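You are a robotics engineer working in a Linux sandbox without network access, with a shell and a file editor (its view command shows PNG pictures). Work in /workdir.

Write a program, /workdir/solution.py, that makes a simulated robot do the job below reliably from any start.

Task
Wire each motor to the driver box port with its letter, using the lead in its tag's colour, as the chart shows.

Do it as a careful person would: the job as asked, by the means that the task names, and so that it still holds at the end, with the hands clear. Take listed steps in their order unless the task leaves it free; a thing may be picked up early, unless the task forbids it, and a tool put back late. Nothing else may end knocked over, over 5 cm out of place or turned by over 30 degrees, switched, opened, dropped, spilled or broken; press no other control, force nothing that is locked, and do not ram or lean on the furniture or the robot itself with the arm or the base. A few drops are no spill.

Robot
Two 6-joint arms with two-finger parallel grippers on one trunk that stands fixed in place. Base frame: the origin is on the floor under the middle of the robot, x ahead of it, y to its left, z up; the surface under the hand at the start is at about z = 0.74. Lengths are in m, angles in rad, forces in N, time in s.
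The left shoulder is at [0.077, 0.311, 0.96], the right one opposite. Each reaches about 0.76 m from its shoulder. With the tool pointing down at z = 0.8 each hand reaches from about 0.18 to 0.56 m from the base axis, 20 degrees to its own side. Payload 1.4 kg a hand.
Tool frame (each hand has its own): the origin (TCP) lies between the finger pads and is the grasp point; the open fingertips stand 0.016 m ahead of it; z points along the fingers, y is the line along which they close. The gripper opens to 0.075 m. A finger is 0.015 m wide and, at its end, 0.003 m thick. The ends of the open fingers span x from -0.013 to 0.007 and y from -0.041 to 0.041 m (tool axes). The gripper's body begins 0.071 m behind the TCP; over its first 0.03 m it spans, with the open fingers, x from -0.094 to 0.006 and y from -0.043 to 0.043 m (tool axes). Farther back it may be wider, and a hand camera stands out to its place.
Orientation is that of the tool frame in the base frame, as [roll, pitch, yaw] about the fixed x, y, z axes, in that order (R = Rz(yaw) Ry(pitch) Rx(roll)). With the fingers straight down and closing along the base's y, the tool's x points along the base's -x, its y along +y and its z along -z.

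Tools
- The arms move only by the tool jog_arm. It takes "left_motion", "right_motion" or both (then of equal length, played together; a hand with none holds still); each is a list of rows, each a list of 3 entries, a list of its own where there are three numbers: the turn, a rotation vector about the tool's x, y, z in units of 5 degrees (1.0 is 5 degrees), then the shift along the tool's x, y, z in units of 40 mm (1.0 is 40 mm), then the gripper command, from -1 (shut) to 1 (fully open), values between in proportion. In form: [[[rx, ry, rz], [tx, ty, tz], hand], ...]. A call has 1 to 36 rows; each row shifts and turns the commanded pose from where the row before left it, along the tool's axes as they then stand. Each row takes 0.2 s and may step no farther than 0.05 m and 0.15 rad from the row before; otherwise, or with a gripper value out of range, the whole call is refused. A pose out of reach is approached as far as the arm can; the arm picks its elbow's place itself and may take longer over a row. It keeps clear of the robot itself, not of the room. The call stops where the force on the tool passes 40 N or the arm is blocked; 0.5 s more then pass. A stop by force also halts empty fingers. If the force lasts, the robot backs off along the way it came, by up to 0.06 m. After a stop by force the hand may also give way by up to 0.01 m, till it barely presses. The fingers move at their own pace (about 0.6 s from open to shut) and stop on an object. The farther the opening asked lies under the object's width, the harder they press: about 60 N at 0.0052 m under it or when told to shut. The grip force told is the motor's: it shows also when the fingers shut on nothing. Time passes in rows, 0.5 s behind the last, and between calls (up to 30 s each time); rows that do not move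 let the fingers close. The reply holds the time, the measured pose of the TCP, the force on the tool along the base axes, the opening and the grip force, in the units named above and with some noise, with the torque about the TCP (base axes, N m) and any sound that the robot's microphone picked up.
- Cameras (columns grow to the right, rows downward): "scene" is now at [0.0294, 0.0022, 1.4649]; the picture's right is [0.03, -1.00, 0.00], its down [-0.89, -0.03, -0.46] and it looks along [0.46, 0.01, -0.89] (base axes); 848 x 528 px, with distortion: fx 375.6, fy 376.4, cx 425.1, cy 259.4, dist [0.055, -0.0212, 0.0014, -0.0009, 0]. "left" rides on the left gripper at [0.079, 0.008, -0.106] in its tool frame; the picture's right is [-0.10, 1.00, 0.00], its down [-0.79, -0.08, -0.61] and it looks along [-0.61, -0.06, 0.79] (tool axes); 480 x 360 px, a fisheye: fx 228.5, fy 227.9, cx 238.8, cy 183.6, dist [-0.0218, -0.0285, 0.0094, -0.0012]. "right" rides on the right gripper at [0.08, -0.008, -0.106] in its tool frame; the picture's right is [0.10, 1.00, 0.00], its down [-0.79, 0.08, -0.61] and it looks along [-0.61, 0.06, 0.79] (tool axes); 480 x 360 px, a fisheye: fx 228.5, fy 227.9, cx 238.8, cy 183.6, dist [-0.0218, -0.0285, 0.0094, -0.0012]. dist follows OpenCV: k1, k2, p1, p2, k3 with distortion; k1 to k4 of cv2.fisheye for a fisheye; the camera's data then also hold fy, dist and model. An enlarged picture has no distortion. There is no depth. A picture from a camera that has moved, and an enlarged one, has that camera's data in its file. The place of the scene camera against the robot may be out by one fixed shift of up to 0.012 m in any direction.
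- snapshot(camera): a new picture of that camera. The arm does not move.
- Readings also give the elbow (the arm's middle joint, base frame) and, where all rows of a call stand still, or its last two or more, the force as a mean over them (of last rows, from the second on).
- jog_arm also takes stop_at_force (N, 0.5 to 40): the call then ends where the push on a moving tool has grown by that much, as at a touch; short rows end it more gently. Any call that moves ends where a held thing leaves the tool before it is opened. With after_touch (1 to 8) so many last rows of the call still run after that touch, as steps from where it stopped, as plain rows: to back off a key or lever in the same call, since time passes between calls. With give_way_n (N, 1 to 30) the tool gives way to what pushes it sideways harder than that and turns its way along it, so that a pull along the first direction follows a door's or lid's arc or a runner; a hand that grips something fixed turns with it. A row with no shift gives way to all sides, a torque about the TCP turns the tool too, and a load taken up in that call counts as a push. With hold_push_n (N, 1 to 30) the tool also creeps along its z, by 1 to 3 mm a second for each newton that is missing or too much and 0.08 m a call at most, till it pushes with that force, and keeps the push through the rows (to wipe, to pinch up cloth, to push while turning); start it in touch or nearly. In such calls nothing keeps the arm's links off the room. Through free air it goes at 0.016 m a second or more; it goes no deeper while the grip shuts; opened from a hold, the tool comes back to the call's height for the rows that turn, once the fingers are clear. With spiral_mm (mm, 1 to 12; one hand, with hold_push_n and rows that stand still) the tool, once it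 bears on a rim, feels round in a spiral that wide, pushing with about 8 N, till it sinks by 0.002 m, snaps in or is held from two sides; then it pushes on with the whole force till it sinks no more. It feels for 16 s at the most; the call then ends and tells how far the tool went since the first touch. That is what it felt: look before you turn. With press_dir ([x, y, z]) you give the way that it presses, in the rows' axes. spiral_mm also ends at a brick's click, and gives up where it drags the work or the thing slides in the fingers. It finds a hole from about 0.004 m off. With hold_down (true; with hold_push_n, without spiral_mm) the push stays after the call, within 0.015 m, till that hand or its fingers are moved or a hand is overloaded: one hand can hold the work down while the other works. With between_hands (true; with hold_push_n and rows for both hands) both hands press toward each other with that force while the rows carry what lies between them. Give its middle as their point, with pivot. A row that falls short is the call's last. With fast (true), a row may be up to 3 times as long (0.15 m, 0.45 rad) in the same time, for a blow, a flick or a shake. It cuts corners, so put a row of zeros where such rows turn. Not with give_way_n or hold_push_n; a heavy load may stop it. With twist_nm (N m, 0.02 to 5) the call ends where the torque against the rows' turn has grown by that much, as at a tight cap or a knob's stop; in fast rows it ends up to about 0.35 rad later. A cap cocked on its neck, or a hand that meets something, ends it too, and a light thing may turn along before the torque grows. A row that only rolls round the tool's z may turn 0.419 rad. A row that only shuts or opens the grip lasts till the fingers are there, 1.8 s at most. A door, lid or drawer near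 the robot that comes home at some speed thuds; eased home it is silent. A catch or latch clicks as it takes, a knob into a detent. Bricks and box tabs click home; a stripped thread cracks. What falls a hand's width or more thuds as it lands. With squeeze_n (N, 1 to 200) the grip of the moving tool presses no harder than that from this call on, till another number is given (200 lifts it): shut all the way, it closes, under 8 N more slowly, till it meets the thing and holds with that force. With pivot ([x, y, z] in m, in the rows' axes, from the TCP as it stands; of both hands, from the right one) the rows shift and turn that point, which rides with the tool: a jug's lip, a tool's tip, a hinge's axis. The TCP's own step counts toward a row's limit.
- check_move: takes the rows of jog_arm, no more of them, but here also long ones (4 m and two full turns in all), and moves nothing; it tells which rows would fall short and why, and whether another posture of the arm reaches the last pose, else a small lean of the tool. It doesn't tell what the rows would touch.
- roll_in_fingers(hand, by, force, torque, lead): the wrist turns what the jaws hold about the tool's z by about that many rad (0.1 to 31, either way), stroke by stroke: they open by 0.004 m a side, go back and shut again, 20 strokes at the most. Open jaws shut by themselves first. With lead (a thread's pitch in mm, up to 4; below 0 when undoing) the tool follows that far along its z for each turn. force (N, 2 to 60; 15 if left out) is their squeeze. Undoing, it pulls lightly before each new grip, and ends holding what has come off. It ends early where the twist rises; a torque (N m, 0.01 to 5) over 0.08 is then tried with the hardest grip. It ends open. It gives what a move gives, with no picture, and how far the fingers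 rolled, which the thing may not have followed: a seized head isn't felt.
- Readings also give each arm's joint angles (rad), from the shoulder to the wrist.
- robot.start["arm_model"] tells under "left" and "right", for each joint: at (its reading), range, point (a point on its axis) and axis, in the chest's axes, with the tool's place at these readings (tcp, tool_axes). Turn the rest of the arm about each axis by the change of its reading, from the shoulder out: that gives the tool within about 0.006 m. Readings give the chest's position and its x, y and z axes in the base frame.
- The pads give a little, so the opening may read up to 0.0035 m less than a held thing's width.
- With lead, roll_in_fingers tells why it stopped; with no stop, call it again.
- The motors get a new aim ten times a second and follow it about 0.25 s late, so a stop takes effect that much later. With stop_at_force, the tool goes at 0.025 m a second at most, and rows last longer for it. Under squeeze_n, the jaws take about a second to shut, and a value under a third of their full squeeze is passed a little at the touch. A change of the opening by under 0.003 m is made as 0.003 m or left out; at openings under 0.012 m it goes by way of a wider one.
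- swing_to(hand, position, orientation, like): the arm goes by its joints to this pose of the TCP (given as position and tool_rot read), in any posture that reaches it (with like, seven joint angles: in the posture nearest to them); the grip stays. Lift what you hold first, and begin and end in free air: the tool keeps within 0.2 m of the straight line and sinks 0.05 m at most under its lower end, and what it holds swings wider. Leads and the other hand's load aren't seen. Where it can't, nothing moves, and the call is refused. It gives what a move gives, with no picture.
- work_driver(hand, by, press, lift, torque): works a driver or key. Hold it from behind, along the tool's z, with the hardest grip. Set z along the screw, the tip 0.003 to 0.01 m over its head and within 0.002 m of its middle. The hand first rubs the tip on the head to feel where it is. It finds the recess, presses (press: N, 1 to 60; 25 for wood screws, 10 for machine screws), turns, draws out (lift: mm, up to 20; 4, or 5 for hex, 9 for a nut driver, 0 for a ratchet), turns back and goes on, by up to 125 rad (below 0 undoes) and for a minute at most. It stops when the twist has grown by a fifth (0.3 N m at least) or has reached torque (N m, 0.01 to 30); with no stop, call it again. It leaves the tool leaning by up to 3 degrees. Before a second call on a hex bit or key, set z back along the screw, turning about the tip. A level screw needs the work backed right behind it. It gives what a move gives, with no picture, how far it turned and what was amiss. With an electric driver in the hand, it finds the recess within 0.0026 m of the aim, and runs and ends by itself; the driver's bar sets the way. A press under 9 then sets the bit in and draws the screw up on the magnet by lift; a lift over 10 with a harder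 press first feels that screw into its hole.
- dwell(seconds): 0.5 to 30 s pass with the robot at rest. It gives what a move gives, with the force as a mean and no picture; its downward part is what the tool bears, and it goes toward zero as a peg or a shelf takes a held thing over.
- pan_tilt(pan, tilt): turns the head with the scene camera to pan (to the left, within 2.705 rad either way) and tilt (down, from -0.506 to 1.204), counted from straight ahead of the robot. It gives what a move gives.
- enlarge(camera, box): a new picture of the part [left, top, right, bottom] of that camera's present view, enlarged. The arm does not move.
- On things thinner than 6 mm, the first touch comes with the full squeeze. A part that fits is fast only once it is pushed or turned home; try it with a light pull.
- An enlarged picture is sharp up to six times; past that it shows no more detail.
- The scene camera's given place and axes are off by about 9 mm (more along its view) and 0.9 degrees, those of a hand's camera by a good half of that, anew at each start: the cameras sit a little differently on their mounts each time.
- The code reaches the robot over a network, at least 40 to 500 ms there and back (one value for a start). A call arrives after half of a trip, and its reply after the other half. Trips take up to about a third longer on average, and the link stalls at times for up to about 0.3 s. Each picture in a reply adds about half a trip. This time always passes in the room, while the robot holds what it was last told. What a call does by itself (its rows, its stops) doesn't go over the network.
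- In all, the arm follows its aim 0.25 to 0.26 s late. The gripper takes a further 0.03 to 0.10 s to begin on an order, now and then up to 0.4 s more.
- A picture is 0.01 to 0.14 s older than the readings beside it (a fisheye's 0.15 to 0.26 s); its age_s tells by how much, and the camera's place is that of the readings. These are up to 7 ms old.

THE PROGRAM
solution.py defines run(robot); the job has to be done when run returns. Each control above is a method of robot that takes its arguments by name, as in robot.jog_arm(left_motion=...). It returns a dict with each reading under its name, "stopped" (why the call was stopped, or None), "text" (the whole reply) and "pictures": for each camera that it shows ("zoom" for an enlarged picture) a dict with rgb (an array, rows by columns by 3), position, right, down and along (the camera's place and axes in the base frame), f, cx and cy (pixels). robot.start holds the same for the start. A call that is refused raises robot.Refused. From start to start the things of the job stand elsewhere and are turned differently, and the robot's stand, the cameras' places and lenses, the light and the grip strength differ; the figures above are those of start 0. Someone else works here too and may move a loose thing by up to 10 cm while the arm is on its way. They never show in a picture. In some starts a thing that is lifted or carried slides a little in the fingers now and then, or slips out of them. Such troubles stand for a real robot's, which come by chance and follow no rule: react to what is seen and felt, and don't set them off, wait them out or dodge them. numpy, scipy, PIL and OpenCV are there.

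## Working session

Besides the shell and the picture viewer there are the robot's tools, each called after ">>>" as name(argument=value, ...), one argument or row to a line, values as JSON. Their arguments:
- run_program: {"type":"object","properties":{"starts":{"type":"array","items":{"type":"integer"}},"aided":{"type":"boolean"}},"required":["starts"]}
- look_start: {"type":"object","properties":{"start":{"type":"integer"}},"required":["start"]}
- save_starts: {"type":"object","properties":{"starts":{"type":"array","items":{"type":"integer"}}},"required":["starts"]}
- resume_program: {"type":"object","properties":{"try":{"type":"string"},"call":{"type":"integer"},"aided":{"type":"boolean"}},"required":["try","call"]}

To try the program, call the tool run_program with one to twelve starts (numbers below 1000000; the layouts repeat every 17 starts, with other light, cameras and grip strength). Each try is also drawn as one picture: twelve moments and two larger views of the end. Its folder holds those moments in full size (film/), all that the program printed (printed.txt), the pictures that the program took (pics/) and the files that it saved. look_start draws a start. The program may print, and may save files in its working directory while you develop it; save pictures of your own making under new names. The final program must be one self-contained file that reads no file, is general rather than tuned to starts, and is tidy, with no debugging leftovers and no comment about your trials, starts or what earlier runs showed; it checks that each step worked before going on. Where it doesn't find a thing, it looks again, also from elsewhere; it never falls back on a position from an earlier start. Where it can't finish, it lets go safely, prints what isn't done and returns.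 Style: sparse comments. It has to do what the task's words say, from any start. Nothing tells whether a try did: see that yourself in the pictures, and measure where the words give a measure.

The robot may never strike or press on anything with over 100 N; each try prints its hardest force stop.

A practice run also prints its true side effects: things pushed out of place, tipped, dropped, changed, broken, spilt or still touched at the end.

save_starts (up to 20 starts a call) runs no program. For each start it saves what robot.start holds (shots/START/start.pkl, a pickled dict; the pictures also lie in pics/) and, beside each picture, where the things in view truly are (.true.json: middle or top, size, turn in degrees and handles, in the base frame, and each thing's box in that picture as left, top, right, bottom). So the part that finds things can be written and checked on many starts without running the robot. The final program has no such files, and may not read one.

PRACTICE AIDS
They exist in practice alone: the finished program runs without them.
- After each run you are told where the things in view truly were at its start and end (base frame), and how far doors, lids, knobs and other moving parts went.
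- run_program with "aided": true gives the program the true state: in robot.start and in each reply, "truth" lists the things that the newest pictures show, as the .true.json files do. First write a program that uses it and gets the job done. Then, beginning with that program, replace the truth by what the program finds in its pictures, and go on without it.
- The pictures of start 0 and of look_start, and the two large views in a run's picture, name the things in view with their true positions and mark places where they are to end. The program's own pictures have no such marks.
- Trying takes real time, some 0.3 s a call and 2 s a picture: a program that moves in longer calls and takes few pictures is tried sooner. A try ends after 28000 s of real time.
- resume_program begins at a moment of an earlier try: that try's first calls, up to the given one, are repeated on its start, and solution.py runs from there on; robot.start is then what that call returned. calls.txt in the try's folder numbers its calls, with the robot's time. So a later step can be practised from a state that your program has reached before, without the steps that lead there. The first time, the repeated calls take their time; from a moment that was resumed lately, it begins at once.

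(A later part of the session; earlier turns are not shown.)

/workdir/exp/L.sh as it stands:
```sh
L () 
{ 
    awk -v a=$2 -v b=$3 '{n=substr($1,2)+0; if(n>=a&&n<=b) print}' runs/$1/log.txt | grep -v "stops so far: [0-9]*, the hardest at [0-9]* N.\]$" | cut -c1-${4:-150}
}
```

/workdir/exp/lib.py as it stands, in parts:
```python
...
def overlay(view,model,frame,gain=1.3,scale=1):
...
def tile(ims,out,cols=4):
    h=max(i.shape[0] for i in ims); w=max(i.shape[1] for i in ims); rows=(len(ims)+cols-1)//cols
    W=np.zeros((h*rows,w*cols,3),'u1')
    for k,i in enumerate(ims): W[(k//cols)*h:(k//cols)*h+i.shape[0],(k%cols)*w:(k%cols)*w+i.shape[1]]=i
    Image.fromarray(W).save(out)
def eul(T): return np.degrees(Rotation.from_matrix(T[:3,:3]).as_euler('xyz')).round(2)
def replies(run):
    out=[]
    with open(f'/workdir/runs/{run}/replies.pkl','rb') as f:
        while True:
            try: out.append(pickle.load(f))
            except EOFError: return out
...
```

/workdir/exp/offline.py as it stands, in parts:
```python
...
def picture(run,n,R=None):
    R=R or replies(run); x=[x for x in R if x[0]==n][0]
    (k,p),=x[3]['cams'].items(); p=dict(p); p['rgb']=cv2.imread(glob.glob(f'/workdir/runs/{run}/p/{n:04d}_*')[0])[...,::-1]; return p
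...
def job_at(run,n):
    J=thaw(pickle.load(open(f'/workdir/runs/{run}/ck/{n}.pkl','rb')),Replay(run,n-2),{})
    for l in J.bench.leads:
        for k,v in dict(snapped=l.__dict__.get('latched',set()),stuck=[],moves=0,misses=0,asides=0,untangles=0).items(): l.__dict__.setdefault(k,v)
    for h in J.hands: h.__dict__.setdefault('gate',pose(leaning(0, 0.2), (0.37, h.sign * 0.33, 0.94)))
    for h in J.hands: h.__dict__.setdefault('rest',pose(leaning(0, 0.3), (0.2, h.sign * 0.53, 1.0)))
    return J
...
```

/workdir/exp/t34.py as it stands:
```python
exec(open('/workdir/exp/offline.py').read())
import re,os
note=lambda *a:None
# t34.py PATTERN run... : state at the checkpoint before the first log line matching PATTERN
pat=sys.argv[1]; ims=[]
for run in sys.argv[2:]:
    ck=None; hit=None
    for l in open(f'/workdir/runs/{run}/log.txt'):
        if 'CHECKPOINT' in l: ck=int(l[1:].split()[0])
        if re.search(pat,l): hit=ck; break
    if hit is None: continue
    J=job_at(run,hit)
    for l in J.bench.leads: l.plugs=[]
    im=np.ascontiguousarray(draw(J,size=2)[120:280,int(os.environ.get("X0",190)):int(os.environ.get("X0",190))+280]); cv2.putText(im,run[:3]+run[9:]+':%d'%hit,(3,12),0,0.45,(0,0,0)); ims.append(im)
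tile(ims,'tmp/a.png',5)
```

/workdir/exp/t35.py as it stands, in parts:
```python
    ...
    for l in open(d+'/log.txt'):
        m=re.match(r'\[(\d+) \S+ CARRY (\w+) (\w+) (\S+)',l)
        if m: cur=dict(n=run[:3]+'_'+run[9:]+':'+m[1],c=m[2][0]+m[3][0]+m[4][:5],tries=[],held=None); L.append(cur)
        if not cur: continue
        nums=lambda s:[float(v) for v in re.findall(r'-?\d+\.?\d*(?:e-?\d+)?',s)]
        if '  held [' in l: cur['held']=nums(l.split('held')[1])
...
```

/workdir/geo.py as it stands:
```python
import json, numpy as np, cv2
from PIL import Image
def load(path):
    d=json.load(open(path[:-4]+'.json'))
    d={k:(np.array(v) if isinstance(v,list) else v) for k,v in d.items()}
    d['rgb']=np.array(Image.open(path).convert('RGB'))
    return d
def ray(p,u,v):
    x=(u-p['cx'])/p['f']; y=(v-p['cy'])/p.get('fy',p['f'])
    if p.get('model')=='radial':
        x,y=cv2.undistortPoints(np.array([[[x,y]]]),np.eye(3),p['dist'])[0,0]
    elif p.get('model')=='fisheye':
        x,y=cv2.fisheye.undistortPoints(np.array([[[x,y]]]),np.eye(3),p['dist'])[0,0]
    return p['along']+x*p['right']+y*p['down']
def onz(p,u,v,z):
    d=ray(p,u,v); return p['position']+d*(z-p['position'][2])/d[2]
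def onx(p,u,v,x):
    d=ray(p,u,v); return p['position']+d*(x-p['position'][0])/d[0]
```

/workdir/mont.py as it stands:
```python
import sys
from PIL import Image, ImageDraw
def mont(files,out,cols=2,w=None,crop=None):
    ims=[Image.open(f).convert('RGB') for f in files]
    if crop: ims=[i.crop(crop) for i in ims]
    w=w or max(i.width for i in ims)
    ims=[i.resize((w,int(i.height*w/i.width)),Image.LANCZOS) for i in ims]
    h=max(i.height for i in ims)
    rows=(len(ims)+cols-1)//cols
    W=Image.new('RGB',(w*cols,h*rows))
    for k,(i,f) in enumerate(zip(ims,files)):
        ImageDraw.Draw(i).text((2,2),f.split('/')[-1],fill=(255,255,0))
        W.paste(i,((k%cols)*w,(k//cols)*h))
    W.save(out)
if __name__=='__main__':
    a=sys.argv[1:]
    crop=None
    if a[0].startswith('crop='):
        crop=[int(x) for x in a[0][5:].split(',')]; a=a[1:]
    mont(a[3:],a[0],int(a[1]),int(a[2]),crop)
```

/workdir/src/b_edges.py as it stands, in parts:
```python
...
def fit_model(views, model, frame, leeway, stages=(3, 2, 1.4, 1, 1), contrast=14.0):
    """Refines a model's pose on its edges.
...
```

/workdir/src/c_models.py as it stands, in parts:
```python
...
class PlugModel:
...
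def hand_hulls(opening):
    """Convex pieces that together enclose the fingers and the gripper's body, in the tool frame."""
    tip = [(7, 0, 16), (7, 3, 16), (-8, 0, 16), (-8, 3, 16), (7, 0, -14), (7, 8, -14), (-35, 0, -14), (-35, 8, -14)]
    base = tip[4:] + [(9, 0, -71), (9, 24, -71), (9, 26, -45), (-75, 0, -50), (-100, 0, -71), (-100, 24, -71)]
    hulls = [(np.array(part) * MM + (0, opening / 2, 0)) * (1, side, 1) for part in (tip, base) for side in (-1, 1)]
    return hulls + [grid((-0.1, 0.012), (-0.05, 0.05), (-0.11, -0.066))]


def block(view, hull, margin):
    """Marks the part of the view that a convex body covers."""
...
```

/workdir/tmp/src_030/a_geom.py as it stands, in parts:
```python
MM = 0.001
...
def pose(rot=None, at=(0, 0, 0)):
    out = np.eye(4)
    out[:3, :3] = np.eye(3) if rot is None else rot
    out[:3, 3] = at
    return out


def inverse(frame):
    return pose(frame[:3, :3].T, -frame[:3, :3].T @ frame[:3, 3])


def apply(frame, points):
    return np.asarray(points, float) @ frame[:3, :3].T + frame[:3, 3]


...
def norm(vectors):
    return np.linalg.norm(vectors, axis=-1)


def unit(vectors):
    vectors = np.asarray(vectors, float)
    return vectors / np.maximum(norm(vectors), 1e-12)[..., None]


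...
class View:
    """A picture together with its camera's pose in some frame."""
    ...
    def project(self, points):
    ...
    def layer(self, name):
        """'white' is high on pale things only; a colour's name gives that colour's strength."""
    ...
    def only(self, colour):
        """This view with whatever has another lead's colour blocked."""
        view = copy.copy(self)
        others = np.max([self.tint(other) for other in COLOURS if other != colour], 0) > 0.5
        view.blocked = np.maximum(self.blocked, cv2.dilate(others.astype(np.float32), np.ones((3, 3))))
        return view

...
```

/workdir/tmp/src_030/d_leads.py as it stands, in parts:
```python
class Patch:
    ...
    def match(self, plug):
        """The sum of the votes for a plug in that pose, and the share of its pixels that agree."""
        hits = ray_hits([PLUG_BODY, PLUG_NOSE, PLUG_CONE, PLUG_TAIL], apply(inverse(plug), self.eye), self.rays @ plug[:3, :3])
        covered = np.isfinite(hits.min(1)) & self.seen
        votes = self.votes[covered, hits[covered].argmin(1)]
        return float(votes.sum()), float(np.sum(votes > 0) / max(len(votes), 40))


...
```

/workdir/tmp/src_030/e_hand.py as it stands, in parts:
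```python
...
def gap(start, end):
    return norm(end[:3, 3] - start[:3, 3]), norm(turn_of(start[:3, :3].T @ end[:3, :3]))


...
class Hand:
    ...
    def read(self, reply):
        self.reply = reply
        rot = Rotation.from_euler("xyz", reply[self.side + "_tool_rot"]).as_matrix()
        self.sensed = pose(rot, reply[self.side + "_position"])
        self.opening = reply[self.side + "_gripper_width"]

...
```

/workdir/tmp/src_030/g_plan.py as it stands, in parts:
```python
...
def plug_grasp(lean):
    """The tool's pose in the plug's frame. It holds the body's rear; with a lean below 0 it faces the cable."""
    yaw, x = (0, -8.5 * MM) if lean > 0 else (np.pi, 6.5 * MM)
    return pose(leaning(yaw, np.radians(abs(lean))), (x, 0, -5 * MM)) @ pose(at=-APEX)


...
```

```bash
cd /workdir && ls runs/030_start118/p | awk -F_ '$1>=298 && $1<=316' | tr '\n' ' '; ls runs/030_start115/p | awk -F_ '$1>=315 && $1<=332' | tr '\n' ' '; python3 mont.py tmp/a.png 4 360 runs/030_start118/p/{0298,0305,0308,0311}* runs/030_start115/p/{0315,0318,0321,0331}*
```

```text
0298_left.jpg 0305_left.jpg 0307_left.jpg 0308_left.jpg 0311_left.jpg 0314_left.jpg 0316_left.jpg 0315_left.jpg 0318_left.jpg 0320_left.jpg 0321_left.jpg 0324_left.jpg 0327_left.jpg 0329_left.jpg 0331_left.jpg 
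```

View /workdir/tmp/a.png

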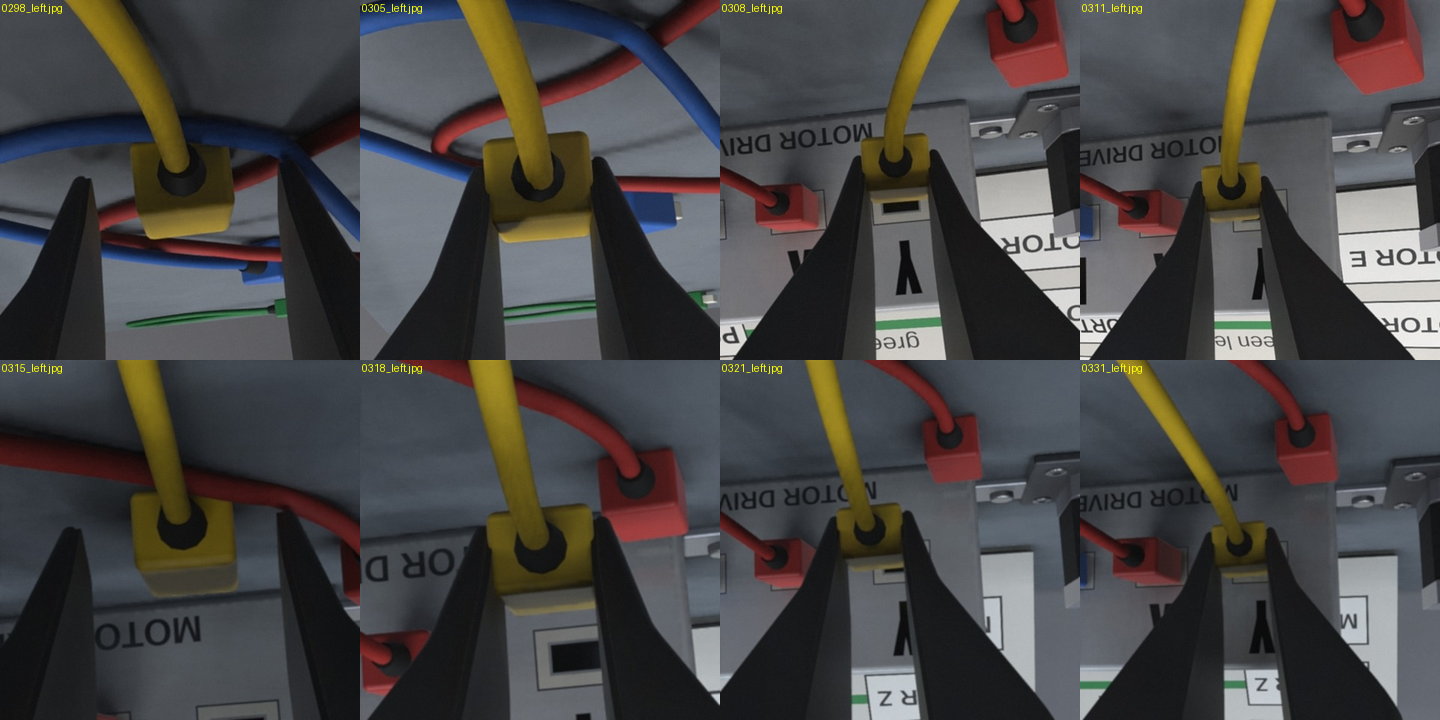

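```bash
cd /workdir && cat src/b_edges.py; sed -n '/^class View/,$p' src/a_geom.py; sed -n '/^class PlugModel/,/^def finger_edges/p' src/c_models.py; grep -n "PLUG_" src/c_models.py | head -5
```

```text
class Edges:
    """Points on a model's edges, each with its tangent and the direction of its darker side."""

    def __init__(self, rows):
        self.rows = np.asarray(rows, float).reshape(-1, 4, 3)
        self.points, self.along, self.dark, self.facing = np.moveaxis(self.rows, 1, 0)

    @staticmethod
    def join(parts):
        return Edges(np.concatenate([part.rows for part in parts]))

    def pick(self, chosen):
        return Edges(self.rows[chosen])


def line_edges(start, end, dark, facing=(0, 0, 0), pitch=2 * MM, trim=0.8 * MM):
    start, end = np.asarray(start, float), np.asarray(end, float)
    length = norm(end - start) - 2 * trim
    count = max(1, int(round(length / pitch))) if length > 0 else 0
    along = unit(end - start)
    return Edges([[start + along * (trim + length * (i + 0.5) / count), along, dark, facing] for i in range(count)])


def polygon_edges(corners, facing, dark_inside=True, **spacing):
    corners, facing = np.asarray(corners, float), np.asarray(facing, float)
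    following = np.roll(corners, -1, 0)
    side = np.sign(np.cross(corners, following).sum(0) @ facing) * (1 if dark_inside else -1)
    return Edges.join([line_edges(a, b, side * np.cross(facing, unit(b - a)), facing, **spacing)
                       for a, b in zip(corners, following)])


def ring_edges(centre, axis, radius, count):
    """A circle that is darker outside."""
    first = unit(np.cross(axis, (0.3, 1, 0.2)))
    outward = Rotation.from_rotvec(np.outer(np.arange(count) * 2 * np.pi / count, axis)).apply(first)
    return Edges([[centre + radius * out, np.cross(axis, out), out, axis] for out in outward])


def outline_edges(low, high, rounding, eye, dark_inside=False, **spacing):
    """The silhouette of a rounded box as seen from eye."""
    bounds = np.array([np.add(low, rounding), np.subtract(high, rounding)])
    parts = []
    for axis in range(3):
        a, b = (axis + 1) % 3, (axis + 2) % 3
        for i, j in ((0, 0), (0, 1), (1, 0), (1, 1)):
            start, corner = bounds[0].copy(), np.zeros(3)
            start[[a, b]] = bounds[i, a], bounds[j, b]
            corner[[a, b]] = 2 * i - 1, 2 * j - 1
            shown = corner * (eye - start) > rounding
            if shown[a] == shown[b]:
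                continue
            end = start.copy()
            end[axis] = bounds[1, axis]
            out = unit(np.cross(end - start, eye - start))
            out *= np.sign(out @ corner)
            parts.append(line_edges(start + rounding * out, end + rounding * out, -out if dark_inside else out, **spacing))
    return Edges.join(parts) if parts else Edges([])


def ray_hits(boxes, origins, rays, slack=0.0):
    """For each ray and box (low, high): after how many of its lengths the ray enters the box, or infinity."""
    boxes, origins = np.asarray(boxes), np.asarray(origins)[..., None, :]
    rays = np.where(np.abs(rays) < 1e-9, 1e-9, rays)[:, None]
    near, far = (boxes[:, 0] + slack - origins) / rays, (boxes[:, 1] - slack - origins) / rays
    enter, leave = np.minimum(near, far).max(2), np.maximum(near, far).min(2)
    return np.where((enter < leave) & (leave > 0), enter, np.inf)


def hidden_by(boxes, points, eye, slack=0.7 * MM):
    return np.any(ray_hits(boxes, points, eye - points, slack) < 1, 1)


class Trace:
    """A model's edges as they fall into one view."""

    def __init__(self, view, frame, edges, layer):
        rot = frame[:3, :3]
        points = apply(frame, edges.points)
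        pixels = view.project(points)
        slope = np.stack([view.project(points + 1e-5 * axis) - pixels for axis in rot.T], -1) / 1e-5
        scale = np.linalg.norm(slope, axis=(1, 2)) / np.sqrt(2)
        along = np.einsum("nij,nj->ni", slope, edges.along)
        across = unit(along[:, ::-1] * (1, -1))
        darkward = np.einsum("ni,nij,nj->n", across, slope, edges.dark) / np.maximum(scale, 1e-9)
        across *= np.sign(darkward)[:, None]
        frontal = np.einsum("ni,ni->n", edges.facing @ rot.T, unit(view.eye - points))
        keep = view.sees(pixels) & (np.abs(darkward) > 0.28) & (norm(along) > 0.25 * scale)
        keep &= (frontal > 0.2) | ~edges.facing.any(1)
        self.image = view.layer(layer)
        self.points, self.pixels, self.scale = edges.points[keep], pixels[keep], scale[keep]
        self.along, self.across = along[keep], across[keep]
        shift = np.einsum("ni,nij->nj", self.across, slope[keep])
        self.jacobian = np.c_[shift, np.cross(self.points, shift)]

    def search(self, coarseness):
        """For each point: how far off the picture's edge lies, its contrast, and the step (pixels)."""
        step = np.maximum(0.2 * MM * self.scale, 0.4) * coarseness
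        offsets = np.arange(-13, 14)
        run = unit(self.along) * np.maximum(0.4 * MM * norm(self.along), 0.6)[:, None]
        spots = (self.pixels[:, None, None] + (step[:, None] * offsets)[:, :, None, None] * self.across[:, None, None]
                 + np.arange(-2, 3)[:, None] * run[:, None, None])
        profile = sample(self.image, spots).mean(2)
        fall = -gaussian_filter1d(profile, 1.6, axis=1, order=1, mode="nearest") * 4.0
        peaks = (fall[:, 1:-1] >= fall[:, :-2]) & (fall[:, 1:-1] > fall[:, 2:])
        favour = np.exp(-0.5 * (offsets[1:-1] / 5.5) ** 2) * (np.abs(offsets[1:-1]) <= 10)
        best = np.argmax(np.sqrt(np.maximum(fall[:, 1:-1], 0)) * peaks * favour, 1) + 1
        rows = np.arange(len(best))
        before, top, after = fall[rows, best - 1], fall[rows, best], fall[rows, best + 1]
        fraction = np.clip(0.5 * (after - before) / np.maximum(2 * top - before - after, 1e-6), -0.5, 0.5)
        return (offsets[best] + fraction) * step, np.where(best > 2, np.maximum(top, 0), 0), step


class Fit:
    def __init__(self, frame, share, support, spread):
        self.frame, self.share, self.support, self.spread = frame, share, support, spread


def fit_model(views, model, frame, leeway, stages=(3, 2, 1.4, 1, 1), contrast=14.0):
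    """Refines a model's pose on its edges.

    model(eye) lists (edges, layer); leeway is the doubt about frame, along and about its own axes.
    """
    prior = np.diag(np.asarray(leeway, float) ** -2.0)
    first, share, support, normal = frame, 0.0, 0, prior
    for coarseness in stages:
        parts = model(apply(inverse(frame), views[0].eye))
        traces = [Trace(view, frame, edges, layer) for view in views for edges, layer in parts if len(edges.rows)]
        traces = [trace for trace in traces if len(trace.points)]
        if not traces:
            return Fit(frame, 0.0, 0, np.linalg.inv(prior))
        offset, strength, step = np.concatenate([trace.search(coarseness) for trace in traces], 1)
        jacobian = np.concatenate([trace.jacobian for trace in traces]) / step[:, None]
        offset = offset / step
        trust = np.clip(strength / contrast - 0.3, 0, 1)
        gone = inverse(first) @ frame
        gone = np.r_[gone[:3, 3], turn_of(gone[:3, :3])]
        change = np.zeros(6)
        for width in (8, 5, 3.5, 2.5, 2.5):
            miss = offset - jacobian @ change
            weight = trust * np.maximum(1 - (miss / width) ** 2, 0) ** 2
            normal = jacobian.T @ (jacobian * weight[:, None]) + prior
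            change = np.linalg.solve(normal, jacobian.T @ (weight * offset) - prior @ gone)
        frame = frame @ pose(turn(change[3:]), change[:3])
        agreed = (np.abs(offset - jacobian @ change) < 1.5) & (trust > 0.2)
        share, support = float(agreed.mean()), int(agreed.sum())
    return Fit(frame, share, support, np.linalg.inv(normal))


def turned_about(point, vector):
    return pose(at=point) @ pose(turn(vector)) @ pose(at=-np.asarray(point))


def slide_model(view, edges, layer, frame, reach):
    """Turns the model about the camera to where its edges meet the most contrast; returns votes and pose."""
    trace = Trace(view, frame, edges, layer)
    if not len(trace.points):
        return 0.0, frame
    scale, middle = float(np.median(trace.scale)), trace.pixels.mean(0)
    stride = max(1.3, 0.6 * MM * scale)
    span = np.arange(-round(reach * scale / stride), round(reach * scale / stride) + 1) * stride
    shifts, thin = grid(span, span), slice(None, None, 1 + len(trace.points) // 250)
    slope = sample(view.slope(layer, stride), trace.pixels[thin] + shifts[:, None])
    votes = np.tanh(-np.einsum("snk,nk->sn", slope, trace.across[thin]) / 15).mean(1)
    before, after = view.rays([middle, middle + shifts[np.argmax(votes)]])
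    return float(votes.max()), turned_about(view.eye, np.cross(before, after)) @ frame


def best_shift(view, parts, frame, shifts, blur):
    """Of the shifts (in the view's frame), the one at which the model's edges meet the most contrast."""
    votes = np.zeros(len(shifts))
    for edges, layer in parts:
        trace = Trace(view, frame, edges, layer)
        if len(trace.points):
            thin = slice(None, None, 1 + len(trace.points) // 120)
            pixels = view.project(apply(frame, trace.points[thin]) + shifts[:, None])
            slope = view.slope(layer, blur * float(np.median(trace.scale)))
            votes += np.tanh(-np.einsum("snk,nk->sn", sample(slope, pixels), trace.across[thin]) / 15).sum(1) * thin.step
    return pose(at=shifts[np.argmax(votes)]) @ frame
class View:
    """A picture together with its camera's pose in some frame."""

    def __init__(self, picture, camera=None):
        self.rgb = balanced(np.asarray(picture["rgb"], np.float32))
        self.camera = camera_pose(picture) if camera is None else camera
        self.focal = np.array([picture["f"], picture.get("fy", picture["f"])], float)
        self.centre = np.array([picture["cx"], picture["cy"]], float) - PIXEL_ORIGIN
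        self.model = picture.get("model")
        self.dist = np.array(picture.get("dist", np.zeros(5)), float)
        self.size = np.array(self.rgb.shape[1::-1])
        self.blocked = np.zeros(self.rgb.shape[:2], np.float32)
        self.layers = {}

    @property
    def eye(self):
        return self.camera[:3, 3]

    def project(self, points):
        local = (np.asarray(points, float) - self.eye) @ self.camera[:3, :3]
        k = self.dist
        if self.model == "fisheye":
            radius = np.maximum(norm(local[..., :2]), 1e-9)
            angle = np.minimum(np.arctan2(radius, local[..., 2]), 1.7)
            a2 = angle * angle
            bent = angle * (1 + a2 * (k[0] + a2 * (k[1] + a2 * (k[2] + a2 * k[3]))))
            return local[..., :2] * (bent / radius)[..., None] * self.focal + self.centre
        xy = local[..., :2] / np.maximum(local[..., 2:], 1e-4)
        if self.model == "radial":
            x, y = xy[..., 0], xy[..., 1]
            r2 = np.minimum(x * x + y * y, 3.0)
            gain = 1 + r2 * (k[0] + r2 * (k[1] + r2 * k[4]))
            xy = np.stack([x * gain + 2 * k[2] * x * y + k[3] * (r2 + 2 * x * x),
                           y * gain + 2 * k[3] * x * y + k[2] * (r2 + 2 * y * y)], -1)
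        return xy * self.focal + self.centre

    def rays(self, pixels):
        xy = ((np.asarray(pixels, float) - self.centre) / self.focal).reshape(-1, 1, 2)
        if self.model == "fisheye":
            xy = cv2.fisheye.undistortPoints(xy, np.eye(3), self.dist)
        elif self.model == "radial":
            xy = cv2.undistortPoints(xy, np.eye(3), self.dist)
        return unit(np.c_[xy[:, 0], np.ones(len(xy))] @ self.camera[:3, :3].T)

    def sees(self, pixels, margin=3):
        inside = np.all((pixels >= margin) & (pixels <= self.size - 1 - margin), -1)
        if self.model == "fisheye":
            inside &= norm((pixels - self.centre) / self.focal) < 0.98
        return inside & (sample(self.blocked, pixels) < 0.01)

    def layer(self, name):
        """'white' is high on pale things only; a colour's name gives that colour's strength."""
        if name not in self.layers:
            if name == "grey":
                self.layers[name] = self.rgb.mean(2)
            elif name == "white":
                self.layers[name] = cv2.GaussianBlur(self.rgb, (0, 0), 0.5).min(2)
            else:
                self.layers[name] = colour_strength(self.rgb, name)
        return self.layers[name]

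    def tint(self, colour):
        """From 0 to 1: how surely each pixel has this colour."""
        if (colour,) not in self.layers:
            smooth = cv2.GaussianBlur(self.rgb, (0, 0), 0.7)
            self.layers[colour,] = np.clip((colour_strength(smooth, colour) / (smooth.max(2) + 20) - 0.14) / 0.16, 0, 1)
        return self.layers[colour,]

    def only(self, colour):
        """This view with whatever has another lead's colour blocked."""
        view = copy.copy(self)
        others = np.max([self.tint(other) for other in COLOURS if other != colour], 0) > 0.5
        view.blocked = np.maximum(self.blocked, cv2.dilate(others.astype(np.float32), np.ones((3, 3))))
        return view

    def slope(self, name, blur):
        blur = max(blur, 1.0)
        smooth = cv2.GaussianBlur(self.layer(name), (0, 0), blur)
        slope = np.dstack([cv2.Sobel(smooth, cv2.CV_32F, 1, 0), cv2.Sobel(smooth, cv2.CV_32F, 0, 1)]) * blur / 3
        return slope * (self.blocked < 0.01)[..., None]


def sample(image, pixels):
    pixels = np.clip(np.asarray(pixels, np.float32), -1e4, 1e4)
    listed = pixels.reshape(-1, 2)
    count = len(listed)
    padded = np.pad(listed, ((0, 512 - count % 512), (0, 0))).reshape(-1, 512, 2)
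    values = cv2.remap(image, padded, None, cv2.INTER_LINEAR, borderMode=cv2.BORDER_REPLICATE)
    return values.reshape((-1,) + image.shape[2:])[:count].reshape(pixels.shape[:-1] + image.shape[2:])


def colour_strength(rgb, colour):
    red, green, blue = np.moveaxis(rgb, -1, 0)
    if colour == "red":
        return red - np.maximum(green, blue) - np.maximum(green - blue, 0)
    if colour == "yellow":
        return np.minimum(red, 1.2 * green) - blue
    if colour == "green":
        return green - np.maximum(red, blue)
    return blue - 0.5 * (red + green)
class PlugModel:
    def __init__(self, colour):
        self.colour = colour

    def __call__(self, eye):
        spacing = dict(pitch=1.2 * MM, trim=0.3 * MM)
        body = outline_edges(*PLUG_BODY, 1.4 * MM, eye, **spacing)
        root, tail = np.array([-13 * MM, 0, 0]), np.array([-21 * MM, 0, 0])
        tail_end = np.array([(-40, -3.2, -3.2), (-13.5, 3.2, 3.2)]) * MM
        parts = [body.pick(~hidden_by([tail_end], body.points, eye, 0))]
        if unit(eye - root) @ FRONT > 0.35:
            ring = ring_edges(root, FRONT, 3.95 * MM, 24)
            ring = ring.pick(ring.dark @ unit(eye * (0, 1, 1)) > 0)
            ring.dark *= -1
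            side = unit(np.cross(FRONT, eye))
            flanks = Edges.join([line_edges(root + s * side * 3.95 * MM, tail + s * side * 2.9 * MM, -s * side, **spacing)
                                 for s in (-1, 1)])
            behind = flanks.points + (flanks.points - eye) * ((root[0] - flanks.points[:, :1]) / (flanks.points - eye)[:, :1])
            parts += [ring, flanks.pick(np.all(np.abs(behind[:, 1:]) < PLUG_BODY[1, 1:] - MM, 1))]
        nose = outline_edges(*PLUG_NOSE, 0.2 * MM, eye, **spacing)
        nose = nose.pick(~hidden_by([PLUG_BODY], nose.points, eye, -0.4 * MM))
        return [(Edges.join(parts), self.colour), (nose, "white")]


def finger_edges(opening):
25:PLUG_BODY = np.array([(-13, -8, -6.5), (13, 8, 6.5)]) * MM
26:PLUG_NOSE = np.array([(13, -5.8, -2.65), (21, 5.8, 2.65)]) * MM
27:PLUG_CONE = np.array([(-21, -2.8, -2.8), (-13, 2.8, 2.8)]) * MM
28:PLUG_TAIL = np.array([(-30, -1.6, -1.6), (-21, 1.6, 1.6)]) * MM
95:        body = outline_edges(*PLUG_BODY, 1.4 * MM, eye, **spacing)
```

```bash
cd /workdir && cat exp/dbg.py | sed -n 1,75p; grep -n "def overlay" -A16 exp/lib.py
```

```text
import pickle, os, time, copy
np.set_printoptions(precision=1,suppress=True,linewidth=200)
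LOG=open('log.txt','w')
REC=None; FILM=False; STRICT=False; LIMIT=0
def note(*a): print('[%d %.0fs]'%((REC.n,REC.t) if REC else (0,0)),*a,file=LOG,flush=True)
def show(T): return '%s %s'%(T[:3,3]*1000,np.degrees(Rotation.from_matrix(T[:3,:3]).as_euler('xyz')))
class Recorder:
    def __init__(self,robot,n=0):
        global REC
        self.robot,self.n,self.start,self.Refused=robot,n,robot.start,robot.Refused; self.f=open('replies.pkl','wb'); REC=self; self.job=None; self.truth=[]; self.colour=''; self.t=0
    def __getattr__(self,name):
        fn=getattr(self.robot,name)
        def call(**kw):
            self.n+=1
            r=fn(**kw)
            if name=='check_move':
                if 'fall short' in r['text']: note('check',r['text'][:160])
                return r
            self.t=r.get('time_s',self.t); self.truth=r.get('truth') or []
            aims={h.side:(h.aim.copy(),h.tool) for h in self.job.hands} if self.job else None
            pickle.dump((self.n,name,kw,dict({k:v for k,v in r.items() if k not in('pictures',)},cams={k:{a:b for a,b in p.items() if a!='rgb'} for k,p in (r.get('pictures') or {}).items()}),aims),self.f); self.f.flush()
            for k,p in (r.get('pictures') or {}).items():
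                os.makedirs('p',exist_ok=True); cv2.imwrite('p/%04d_%s.jpg'%(self.n,kw.get('camera',k)),p['rgb'][...,::-1],[1,92])
            extra=[l for l in r['text'].split('\n') if l.split(':')[0] not in KNOWN and 'joints allow' not in l]
            if extra and name!='enlarge' and name!='snapshot': note('   SAYS',extra)
            return r
        return call
KNOWN={'stops so far','time_s','chest position','chest axes','head pan, tilt','truth'}|{s+'_'+k for s in('left','right') for k in ('position','tool_rot','contact_force','mean force','ft_torque','gripper_width','grip_force','joint angles','elbow')}
def freeze(o,memo):
    if isinstance(o,cKDTree): return o
    if isinstance(o,Recorder): return ('__robot__',)
    if type(o).__module__==Hand.__module__ and not isinstance(o,Exception):
        if id(o) in memo: return ('__ref__',id(o))
        memo.add(id(o))
        d={k:v for k,v in vars(o).items()}
        if isinstance(o,View): d.update(rgb=np.zeros((2,2,3),'f4'),layers={},blocked=np.zeros((2,2),'f4'))
        if 'reply' in d: d['reply']={k:v for k,v in d['reply'].items() if k!='pictures'}
        return ('__obj__',type(o).__name__,{k:freeze(v,memo) for k,v in d.items()},id(o))
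    if isinstance(o,dict): return {k:freeze(v,memo) for k,v in o.items()}
    if isinstance(o,list): return [freeze(v,memo) for v in o]
    return o
def thaw(o,robot,memo):
    if isinstance(o,tuple) and o and isinstance(o[0],str):
        if o[0]=='__robot__': return robot
        if o[0]=='__ref__': return memo[o[1]]
        if o[0]=='__obj__':
            x=memo[o[3]]=object.__new__(globals()[o[1]]); x.__dict__.update({k:thaw(v,robot,memo) for k,v in o[2].items()}); return x
    if isinstance(o,dict): return {k:thaw(v,robot,memo) for k,v in o.items()}
    if isinstance(o,list): return [thaw(v,robot,memo) for v in o]
    return o
def checkpoint(job,tag=''):
    os.makedirs('ck',exist_ok=True); pickle.dump(freeze(job,set()),open('ck/%d.pkl'%REC.n,'wb')); note('CHECKPOINT',REC.n,tag)
def restore(robot,run,n):
    rec=Recorder(robot,n); rec.job=thaw(pickle.load(open('/workdir/runs/%s/ck/%d.pkl'%(run,n),'rb')),rec,{}); return rec.job
def eul(T): return np.degrees(Rotation.from_matrix(T[:3,:3]).as_euler('xyz'))
def true(hand):
    ps=[x for x in REC.truth if x['name']==REC.colour+' plug']
    if not ps: return ''
    p=min(ps,key=lambda x:norm(np.array(x['centre'])-hand.sensed[:3,3])); return 'TRUE %s %s %s'%(np.array(p['centre'])*1000,p.get('yaw'),p.get('tilt'))
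6:def overlay(view,model,frame,gain=1.3,scale=1):
7-    im=cv2.resize(np.clip(view.rgb*gain+view.blocked[...,None]*[0,0,40],0,255).astype('u1'),None,fx=scale,fy=scale,interpolation=cv2.INTER_CUBIC)
8-    for e,l in model(apply(inverse(frame),view.eye)):
9-        if not len(e.rows): continue
10-        t=Trace(view,frame,e,l)
11-        if not len(t.points): continue
12-        off,st,step=t.search(1)
13-        for p,o,s,k in zip(t.pixels,off,st,step): cv2.circle(im,tuple(np.round(((p+0.5)*scale-0.5)*16).astype(int)),18,(0,255,255) if abs(o/k)<1.5 and s>7 else (255,0,255),-1,cv2.LINE_AA,4)
14-    return im
15-def tile(ims,out,cols=4):
16-    h=max(i.shape[0] for i in ims); w=max(i.shape[1] for i in ims); rows=(len(ims)+cols-1)//cols
17-    W=np.zeros((h*rows,w*cols,3),'u1')
18-    for k,i in enumerate(ims): W[(k//cols)*h:(k//cols)*h+i.shape[0],(k%cols)*w:(k%cols)*w+i.shape[1]]=i
19-    Image.fromarray(W).save(out)
20-def eul(T): return np.degrees(Rotation.from_matrix(T[:3,:3]).as_euler('xyz')).round(2)
21-def replies(run):
22-    out=[]
```

```bash
cd /workdir && cat > exp/held.py <<'E'
exec(open('/workdir/exp/offline.py').read())
import re
def held_cases(run):
    out=[]; ck=None; cur=None
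    for l in open(f'/workdir/runs/{run}/log.txt'):
        n=int(l[1:].split()[0]) if l[0]=='[' else 0
        if 'CHECKPOINT' in l: ck=n
        m=re.match(r'\[(\d+) \S+ CARRY (\w+) (\w+) (\S+)',l)
        if m: cur=dict(run=run,ck=ck,n=n,colour=m[2],side=m[3],looks=[]); out.append(cur)
        if '  held [' in l:
            v=[float(x) for x in re.findall(r'-?\d+\.?\d*(?:e-?\d+)?',l.split('held')[1])]
            cur['looks'].append((n,inverse(plug_grasp(40))@pose(Rotation.from_euler('xyz',v[3:6],degrees=True).as_matrix(),np.array(v[:3])/1000),v[6],v[8]))
    return [c for c in out if c['looks']]
_c={}
def held_view(c,k):
    run=c['run']
    if _c.get('run')!=run: _c.update(run=run,R=replies(run),J=job_at(run,c['ck']))
    h=[h for h in _c['J'].hands if h.side==c['side']][0]; n,T,share,opening=c['looks'][k]
    v=View(picture(run,n,_c['R']),h.camera)
    for hull in hand_hulls(opening): block(v,hull,0.8*MM)
    return v.only(c['colour']),T
E
cat > exp/t36.py <<'E'
exec(open('/workdir/exp/held.py').read())
ims=[]
for a in sys.argv[1:]:
    run,n=a.split(':'); n=int(n)
    c,k=[(c,k) for c in held_cases(run) for k,l in enumerate(c['looks']) if l[0]==n][0]
    v,T=held_view(c,k); s=3 if v.focal[0]<1500 else 2
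    p=v.project(T[:3,3]); r=int(0.016*v.focal[0]/norm(T[:3,3]-v.eye)); x,y=p.astype(int); s=165/r
    im=overlay(v,PlugModel(c['colour']),T,gain=1.3,scale=s); L=cv2.resize(np.clip(v.layer(c['colour'])*2,0,255).astype('u1'),None,fx=s,fy=s)
    cut=lambda i:cv2.getRectSubPix(i,(330,330),(float(x*s),float(y*s)))
    ims+=[cut(im),np.dstack([cut(L)]*3)]
tile(ims,'tmp/a.png',4)
E
. exp/L.sh; L 030_start115 150 200 120 | grep held; L 030_start104 296 330 120 | grep held;  L 030_start125 560 600 120 | grep held
```

```text
[174 208s]   held [-2.7 -0.4 -0.3] [0.3 5.5 0.8] 1.00 23 0.015
[177 210s]   held [-2.7 -0.1 -2. ] [ 1.8 11.9  1.8] 0.91 30 0.015
[180 213s]   held [-2.6  0.1 -2.2] [ 1.9 12.8  2.5] 0.88 29 0.015
[193 225s]   held [-3.6 -0.  -2. ] [ 3.  12.8  1.6] 0.85 28 0.015
[196 227s]   held [-4.1 -0.1 -1.8] [ 1.6 12.7  1.2] 0.91 30 0.015
[305 430s]   held [-0.5  0.1 -1.8] [-0.3 -6.8  0.1] 1.00 45 0.0147
[308 435s]   held [ 0.2  0.3 -2.1] [ 0.1 -7.   0.8] 1.00 41 0.0147
[311 438s]   held [ 0.1  0.2 -2.1] [ 0.  -7.1  0.7] 1.00 41 0.0147
[326 456s]   held [ 0.7  0.2 -2.2] [-0.2 -7.1  0.4] 1.00 41 0.0147
[329 459s]   held [ 0.5  0.3 -2.2] [-0.1 -7.2  0.5] 1.00 41 0.0147
[584 855s]   held [-0.1 -0.1 -0.7] [-1.   1.1 -0.4] 1.00 20 0.015
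[587 858s]   held [-0.4  0.  -0.5] [-1.2  2.2 -0.4] 1.00 20 0.015
[590 862s]   held [ 2.7 -1.4 -1.3] [ -3.    0.1 -10. ] 0.86 18 0.015
```

```bash
cd /workdir && python3 exp/t36.py 030_start118:305 030_start118:311 030_start115:174 030_start115:180 030_start115:324 030_start125:590
```

```text
(no output)
```

View /workdir/tmp/a.png

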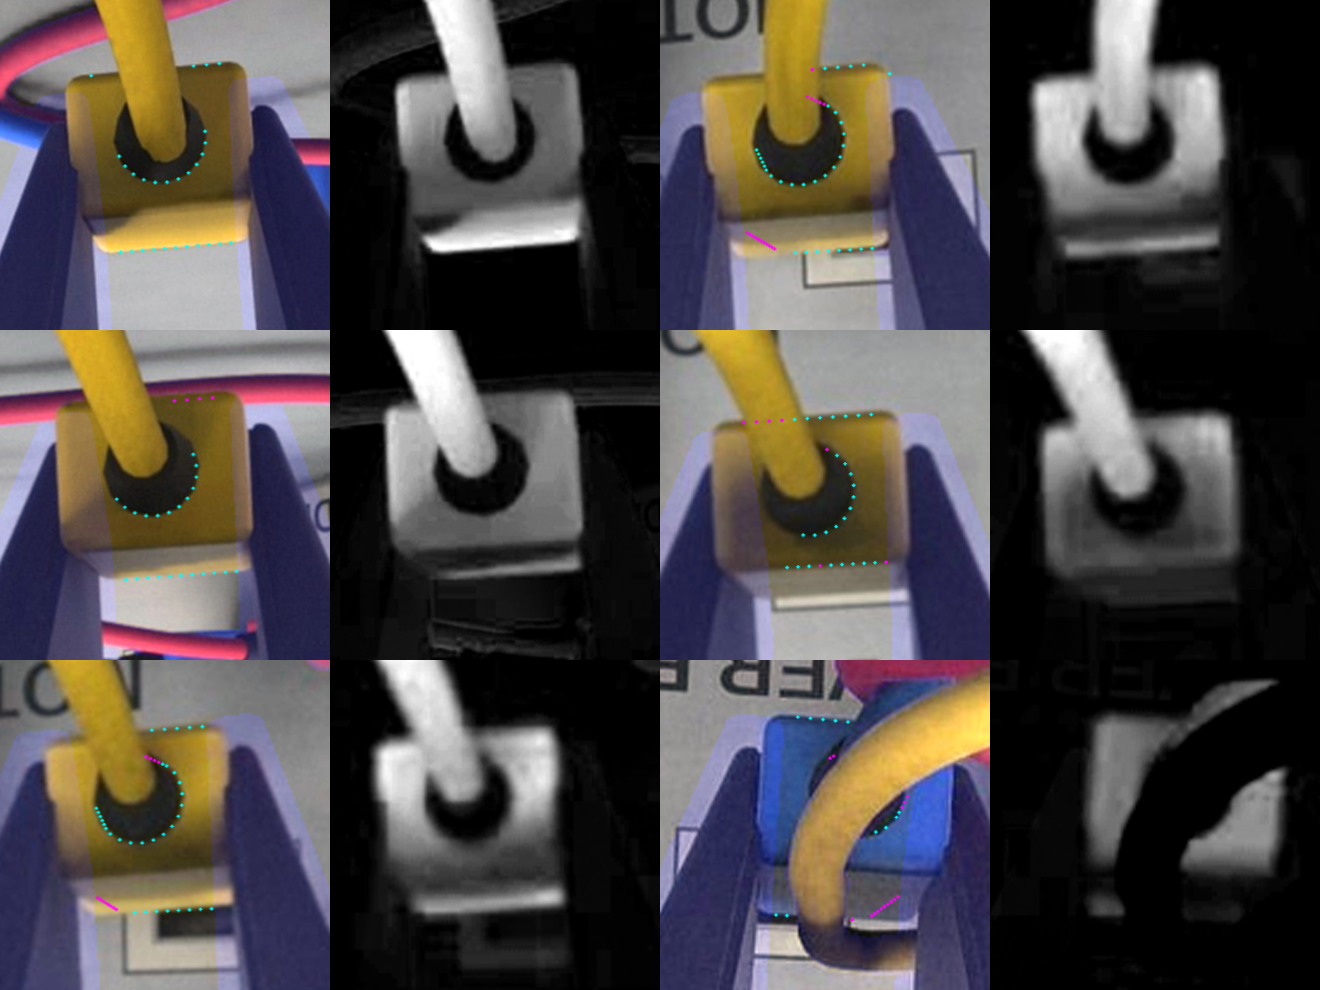

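```bash
cd /workdir && grep -h " place " runs/028_start20/log.txt | head -3 | cut -c1-150; cat > exp/t37.py <<'E'
exec(open('/workdir/exp/held.py').read())
from multiprocessing import Pool
note=lambda *a:None
def squared(held):
    (x,_,z),nose=held[:3,[3,0]].T
    nose=unit(nose*(1,0,1)); side=np.array([0,np.sign(held[1,1]),0])
    return pose(np.c_[nose,side,np.cross(nose,side)],(x,0,z))
def new_fit(v,colour,T):
    T=squared(T); lee=[0.003,0.001,0.003,0.04,0.1,0.005]
    fits=[fit_model([v],PlugModel(colour),T,lee,stages=s) for s in ((1.4,1,1),(3,2,1.4,1,1))]
    return max(fits,key=lambda f:f.share-0.6*gap(f.frame,T)[1])
def one(run):
    out=[]; P={}
    for l in open(f'/workdir/runs/{run}/log.txt'):
        if '  place [' in l: P[int(l[1:].split()[0])]=[float(x) for x in re.findall(r'-?\d+\.?\d*(?:e-?\d+)?',l.split('place')[1])]
    for c in held_cases(run):
        prev=None
        for k,l in enumerate(c['looks'][:3]):
            try: v,T=held_view(c,k)
            except Exception as e: break
            f=new_fit(v,c['colour'],T if prev is None else prev); prev=f.frame
            out.append((run,l[0],k,T,f.frame,l[2],f.share,f.support,P.get(l[0])))
    return out
runs=sorted(d.split('/')[-1] for r in sys.argv[1:] for d in glob.glob(f'/workdir/runs/{r}_start*'))
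with Pool(8) as p: rows=sum(p.map(one,runs),[])
pickle.dump(rows,open('/workdir/tmp/held.pkl','wb')); print(len(rows))
E
nproc; time python3 exp/t37.py 028 029 030
```

```text
[59 75s]   place [-42.5  -5.6   0.5] [1.2 0.4 0. ] TRUE [456. -87. 775.] -92.0 91
[62 78s]   place [-22.9   2.3  -0. ] [ 0.2 -0.7  0.6] TRUE [475. -79. 775.] -92.0 91
[120 158s]   place [-47.    0.8   2.1] [-0.7  1.   0.5] TRUE [ 450. -119.  776.] -91.0 90
2
853
real	0m26.248s
user	0m50.860s
sys	0m1.066s
```

```bash
cd /workdir && cat > exp/t38.py <<'E'
exec(open('/workdir/exp/lib.py').read())
rows=pickle.load(open('/workdir/tmp/held.pkl','rb')); np.set_printoptions(precision=2,suppress=True,linewidth=150)
E=[]
for run,n,k,T,N,so,sn,sup,P in rows:
    d=inverse(T)@N; e=eul(d); nose=apply(d,(0.017,0,0))*1000-(17,0,0)
    if k==2 and P and len(P)>=11: E.append((P[5]-(P[9]+90),P[5]+e[2]-(P[9]+90),-P[4]-(P[10]-90),-P[4]-e[1]-(P[10]-90)))
    if k==2 and (np.abs(nose[1:]).max()>1.1 or sn<0.8): print(run[:3],run[9:],n,'nose',nose.round(1),'rot',e.round(1),'share %.2f>%.2f'%(so,sn),sup,'now',eul(plug_grasp(40)@N).round(1))
E=np.array(E); print(len(E),'yaw old,new / tilt old,new: mean',E.mean(0),'sd',E.std(0))
print('share',np.percentile([r[6] for r in rows],[1,5,25,50]),np.percentile([r[5] for r in rows],[1,5,25,50]))
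E
python3 exp/t38.py
```

```text
028 20 62 nose [ 1.8 -1.3 -0.3] rot [ 0.3 -0.3 -2.6] share 0.97>0.95 36 now [-0.5  0.   0. ]
028 20 123 nose [ 0.6 -1.4 -0.1] rot [-0.2 -0.1 -2.7] share 0.97>1.00 38 now [-0.8 -0.   0. ]
028 22 63 nose [ 0.3 -1.8 -0.1] rot [-0.9 -0.  -3.6] share 0.97>0.95 35 now [-0.6 -1.3  0. ]
028 22 145 nose [ 0.8  1.1 -0.2] rot [ 0.4 -0.1  2.1] share 0.92>0.92 34 now [0.6 0.8 0. ]
028 23 149 nose [ 1.6 -1.2 -0.1] rot [ 0.5 -0.8 -2.1] share 0.90>0.87 34 now [ 0.8 -1.3 -0. ]
028 23 513 nose [ 1.   1.5 -0.2] rot [-0.8 -0.3  2.4] share 0.91>0.80 16 now [ 2.9 -1.5 -0. ]
028 26 218 nose [-0.1  1.4  0. ] rot [1.4 0.  2.8] share 1.00>0.92 36 now [ 0.8  0.7 -0. ]
028 30 161 nose [-3.2 -1.1  0.5] rot [-2.2  0.3 -2.8] share 1.00>0.92 34 now [0.3 1.2 0. ]
028 32 76 nose [ 0.9 -1.1 -0.1] rot [-0.4 -0.3 -2.2] share 0.89>1.00 38 now [-1.4 -0.7  0. ]
028 32 335 nose [-1.1  1.2  0.2] rot [0.9 0.2 2.2] share 0.95>0.92 35 now [ 0.6 -0.5 -0. ]
028 40 647 nose [10.4  2.   9.8] rot [  1.5 -22.7   2.3] share 0.77>0.85 33 now [-0.2  3.1 -0.1]
029 23 256 nose [ 0.2 -1.1  0.2] rot [-0.6 -0.7 -2.2] share 0.89>0.90 35 now [-0.1 -1.5  0. ]
029 23 528 nose [-2.1 -1.2  0.5] rot [-0.6 -0.3 -2.1] share 1.00>0.89 34 now [-0.5  0.8 -0. ]
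029 32 409 nose [-0.3 -1.5  0.2] rot [-1.  -0.4 -2.7] share 1.00>0.97 37 now [-1.8 -0.9  0. ]
029 49 97 nose [ 0.2 -1.3  0. ] rot [-0.2 -0.2 -2.6] share 0.97>0.86 32 now [-1.3 -0.3  0.1]
029 6 125 nose [ 0.3  1.3 -0. ] rot [ 1.2 -0.   2.5] share 1.00>1.00 37 now [-1.1 -0.3 -0. ]
029 6 415 nose [-2.5  1.3  0.5] rot [-0.1 -0.2  2.8] share 0.89>0.92 34 now [-1.2  0.2 -0. ]
030 108 797 nose [-3.4 -2.2  0.4] rot [-0.6  1.1 -4.8] share 1.00>0.95 19 now [0.1 3.8 0. ]
030 115 180 nose [-6.5 -0.5  4.8] rot [ 0.  -8.7 -2.2] share 0.88>0.93 25 now [1.4 4.2 0. ]
030 115 324 nose [-3.2 -3.   0.4] rot [-2.2 -0.2 -6.8] share 0.89>0.92 34 now [ 0.3  3.4 -0. ]
030 115 792 nose [ 5.1 -2.3  0.8] rot [-1.5 -3.4 -3.4] share 0.94>1.00 15 now [ 0.5  1.4 -0. ]
030 118 311 nose [ 1.3 -5.6 -0.1] rot [ -2.4  -0.6 -10. ] share 0.86>0.96 27 now [-0.   4.4  0. ]
030 125 396 nose [ 0.4  1.1 -0. ] rot [ 0.1 -0.1  2.2] share 0.90>0.92 34 now [ 1.1 -0.4 -0. ]
030 125 428 nose [-1.3 -1.4  0.2] rot [-0.7  0.1 -2.9] share 0.89>0.92 34 now [0.4 0.4 0. ]
030 125 466 nose [ 0.5 -1.1  0.1] rot [-0.2 -0.3 -2.1] share 0.97>0.95 36 now [-0.3 -2.   0. ]
030 125 590 nose [-2.6  4.9  0.6] rot [ 2.  0. 10.] share 0.86>0.62 13 now [-0.9  0.6 -0. ]
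147 yaw old,new / tilt old,new: mean [-0.09 -0.08 -0.03  0.37] sd [1.35 0.71 1.93 0.55]
share [0.72 0.89 0.92 0.97] [0.78 0.89 0.95 1.  ]
```

```bash
cd /workdir && grep -h "stopped in row" runs/0{28,29,30}_start*/log.txt | cut -c1-330 | head -8; X0=150 python3 exp/t34.py 'CARRY blue \w+ -0.22' $(cd runs; ls -d 030_* 028_* | head -20) >/dev/null 2>&1
```

```text
[86 107s]    SAYS ['stopped in row 1 (right hand): the force on the tool passed its limit at 40 N (the readings are from after the stop); the commanded pose is now the measured one']
[29 34s]    SAYS ['stopped in row 19 (right hand): the force on the tool passed its limit at 40 N (the readings are from after the stop); the commanded pose is now the measured one']
[30 35s] SETBACK the right arm did not get there: stopped in row 19 (right hand): the force on the tool passed its limit at 40 N (the readings are from after the stop); the commanded pose is now the measured one 
[215 220s]    SAYS ['stopped in row 1 (left hand): the force on the tool passed its limit at 40 N (the readings are from after the stop); the commanded pose is now the measured one']
[216 221s] SETBACK the left arm did not get there: stopped in row 1 (left hand): the force on the tool passed its limit at 40 N (the readings are from after the stop); the commanded pose is now the measured one 
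[614 669s]    SAYS ['stopped in row 2 (left hand): the force on the tool passed its limit at 40 N (the readings are from after the stop); the commanded pose is now the measured one']
[615 670s] SETBACK the left arm did not get there: stopped in row 2 (left hand): the force on the tool passed its limit at 40 N (the readings are from after the stop); the commanded pose is now the measured one 
[174 279s]    SAYS ['stopped in row 20 (left hand): the force on the tool passed its limit at 40 N (the readings are from after the stop); the commanded pose is now the measured one']
```

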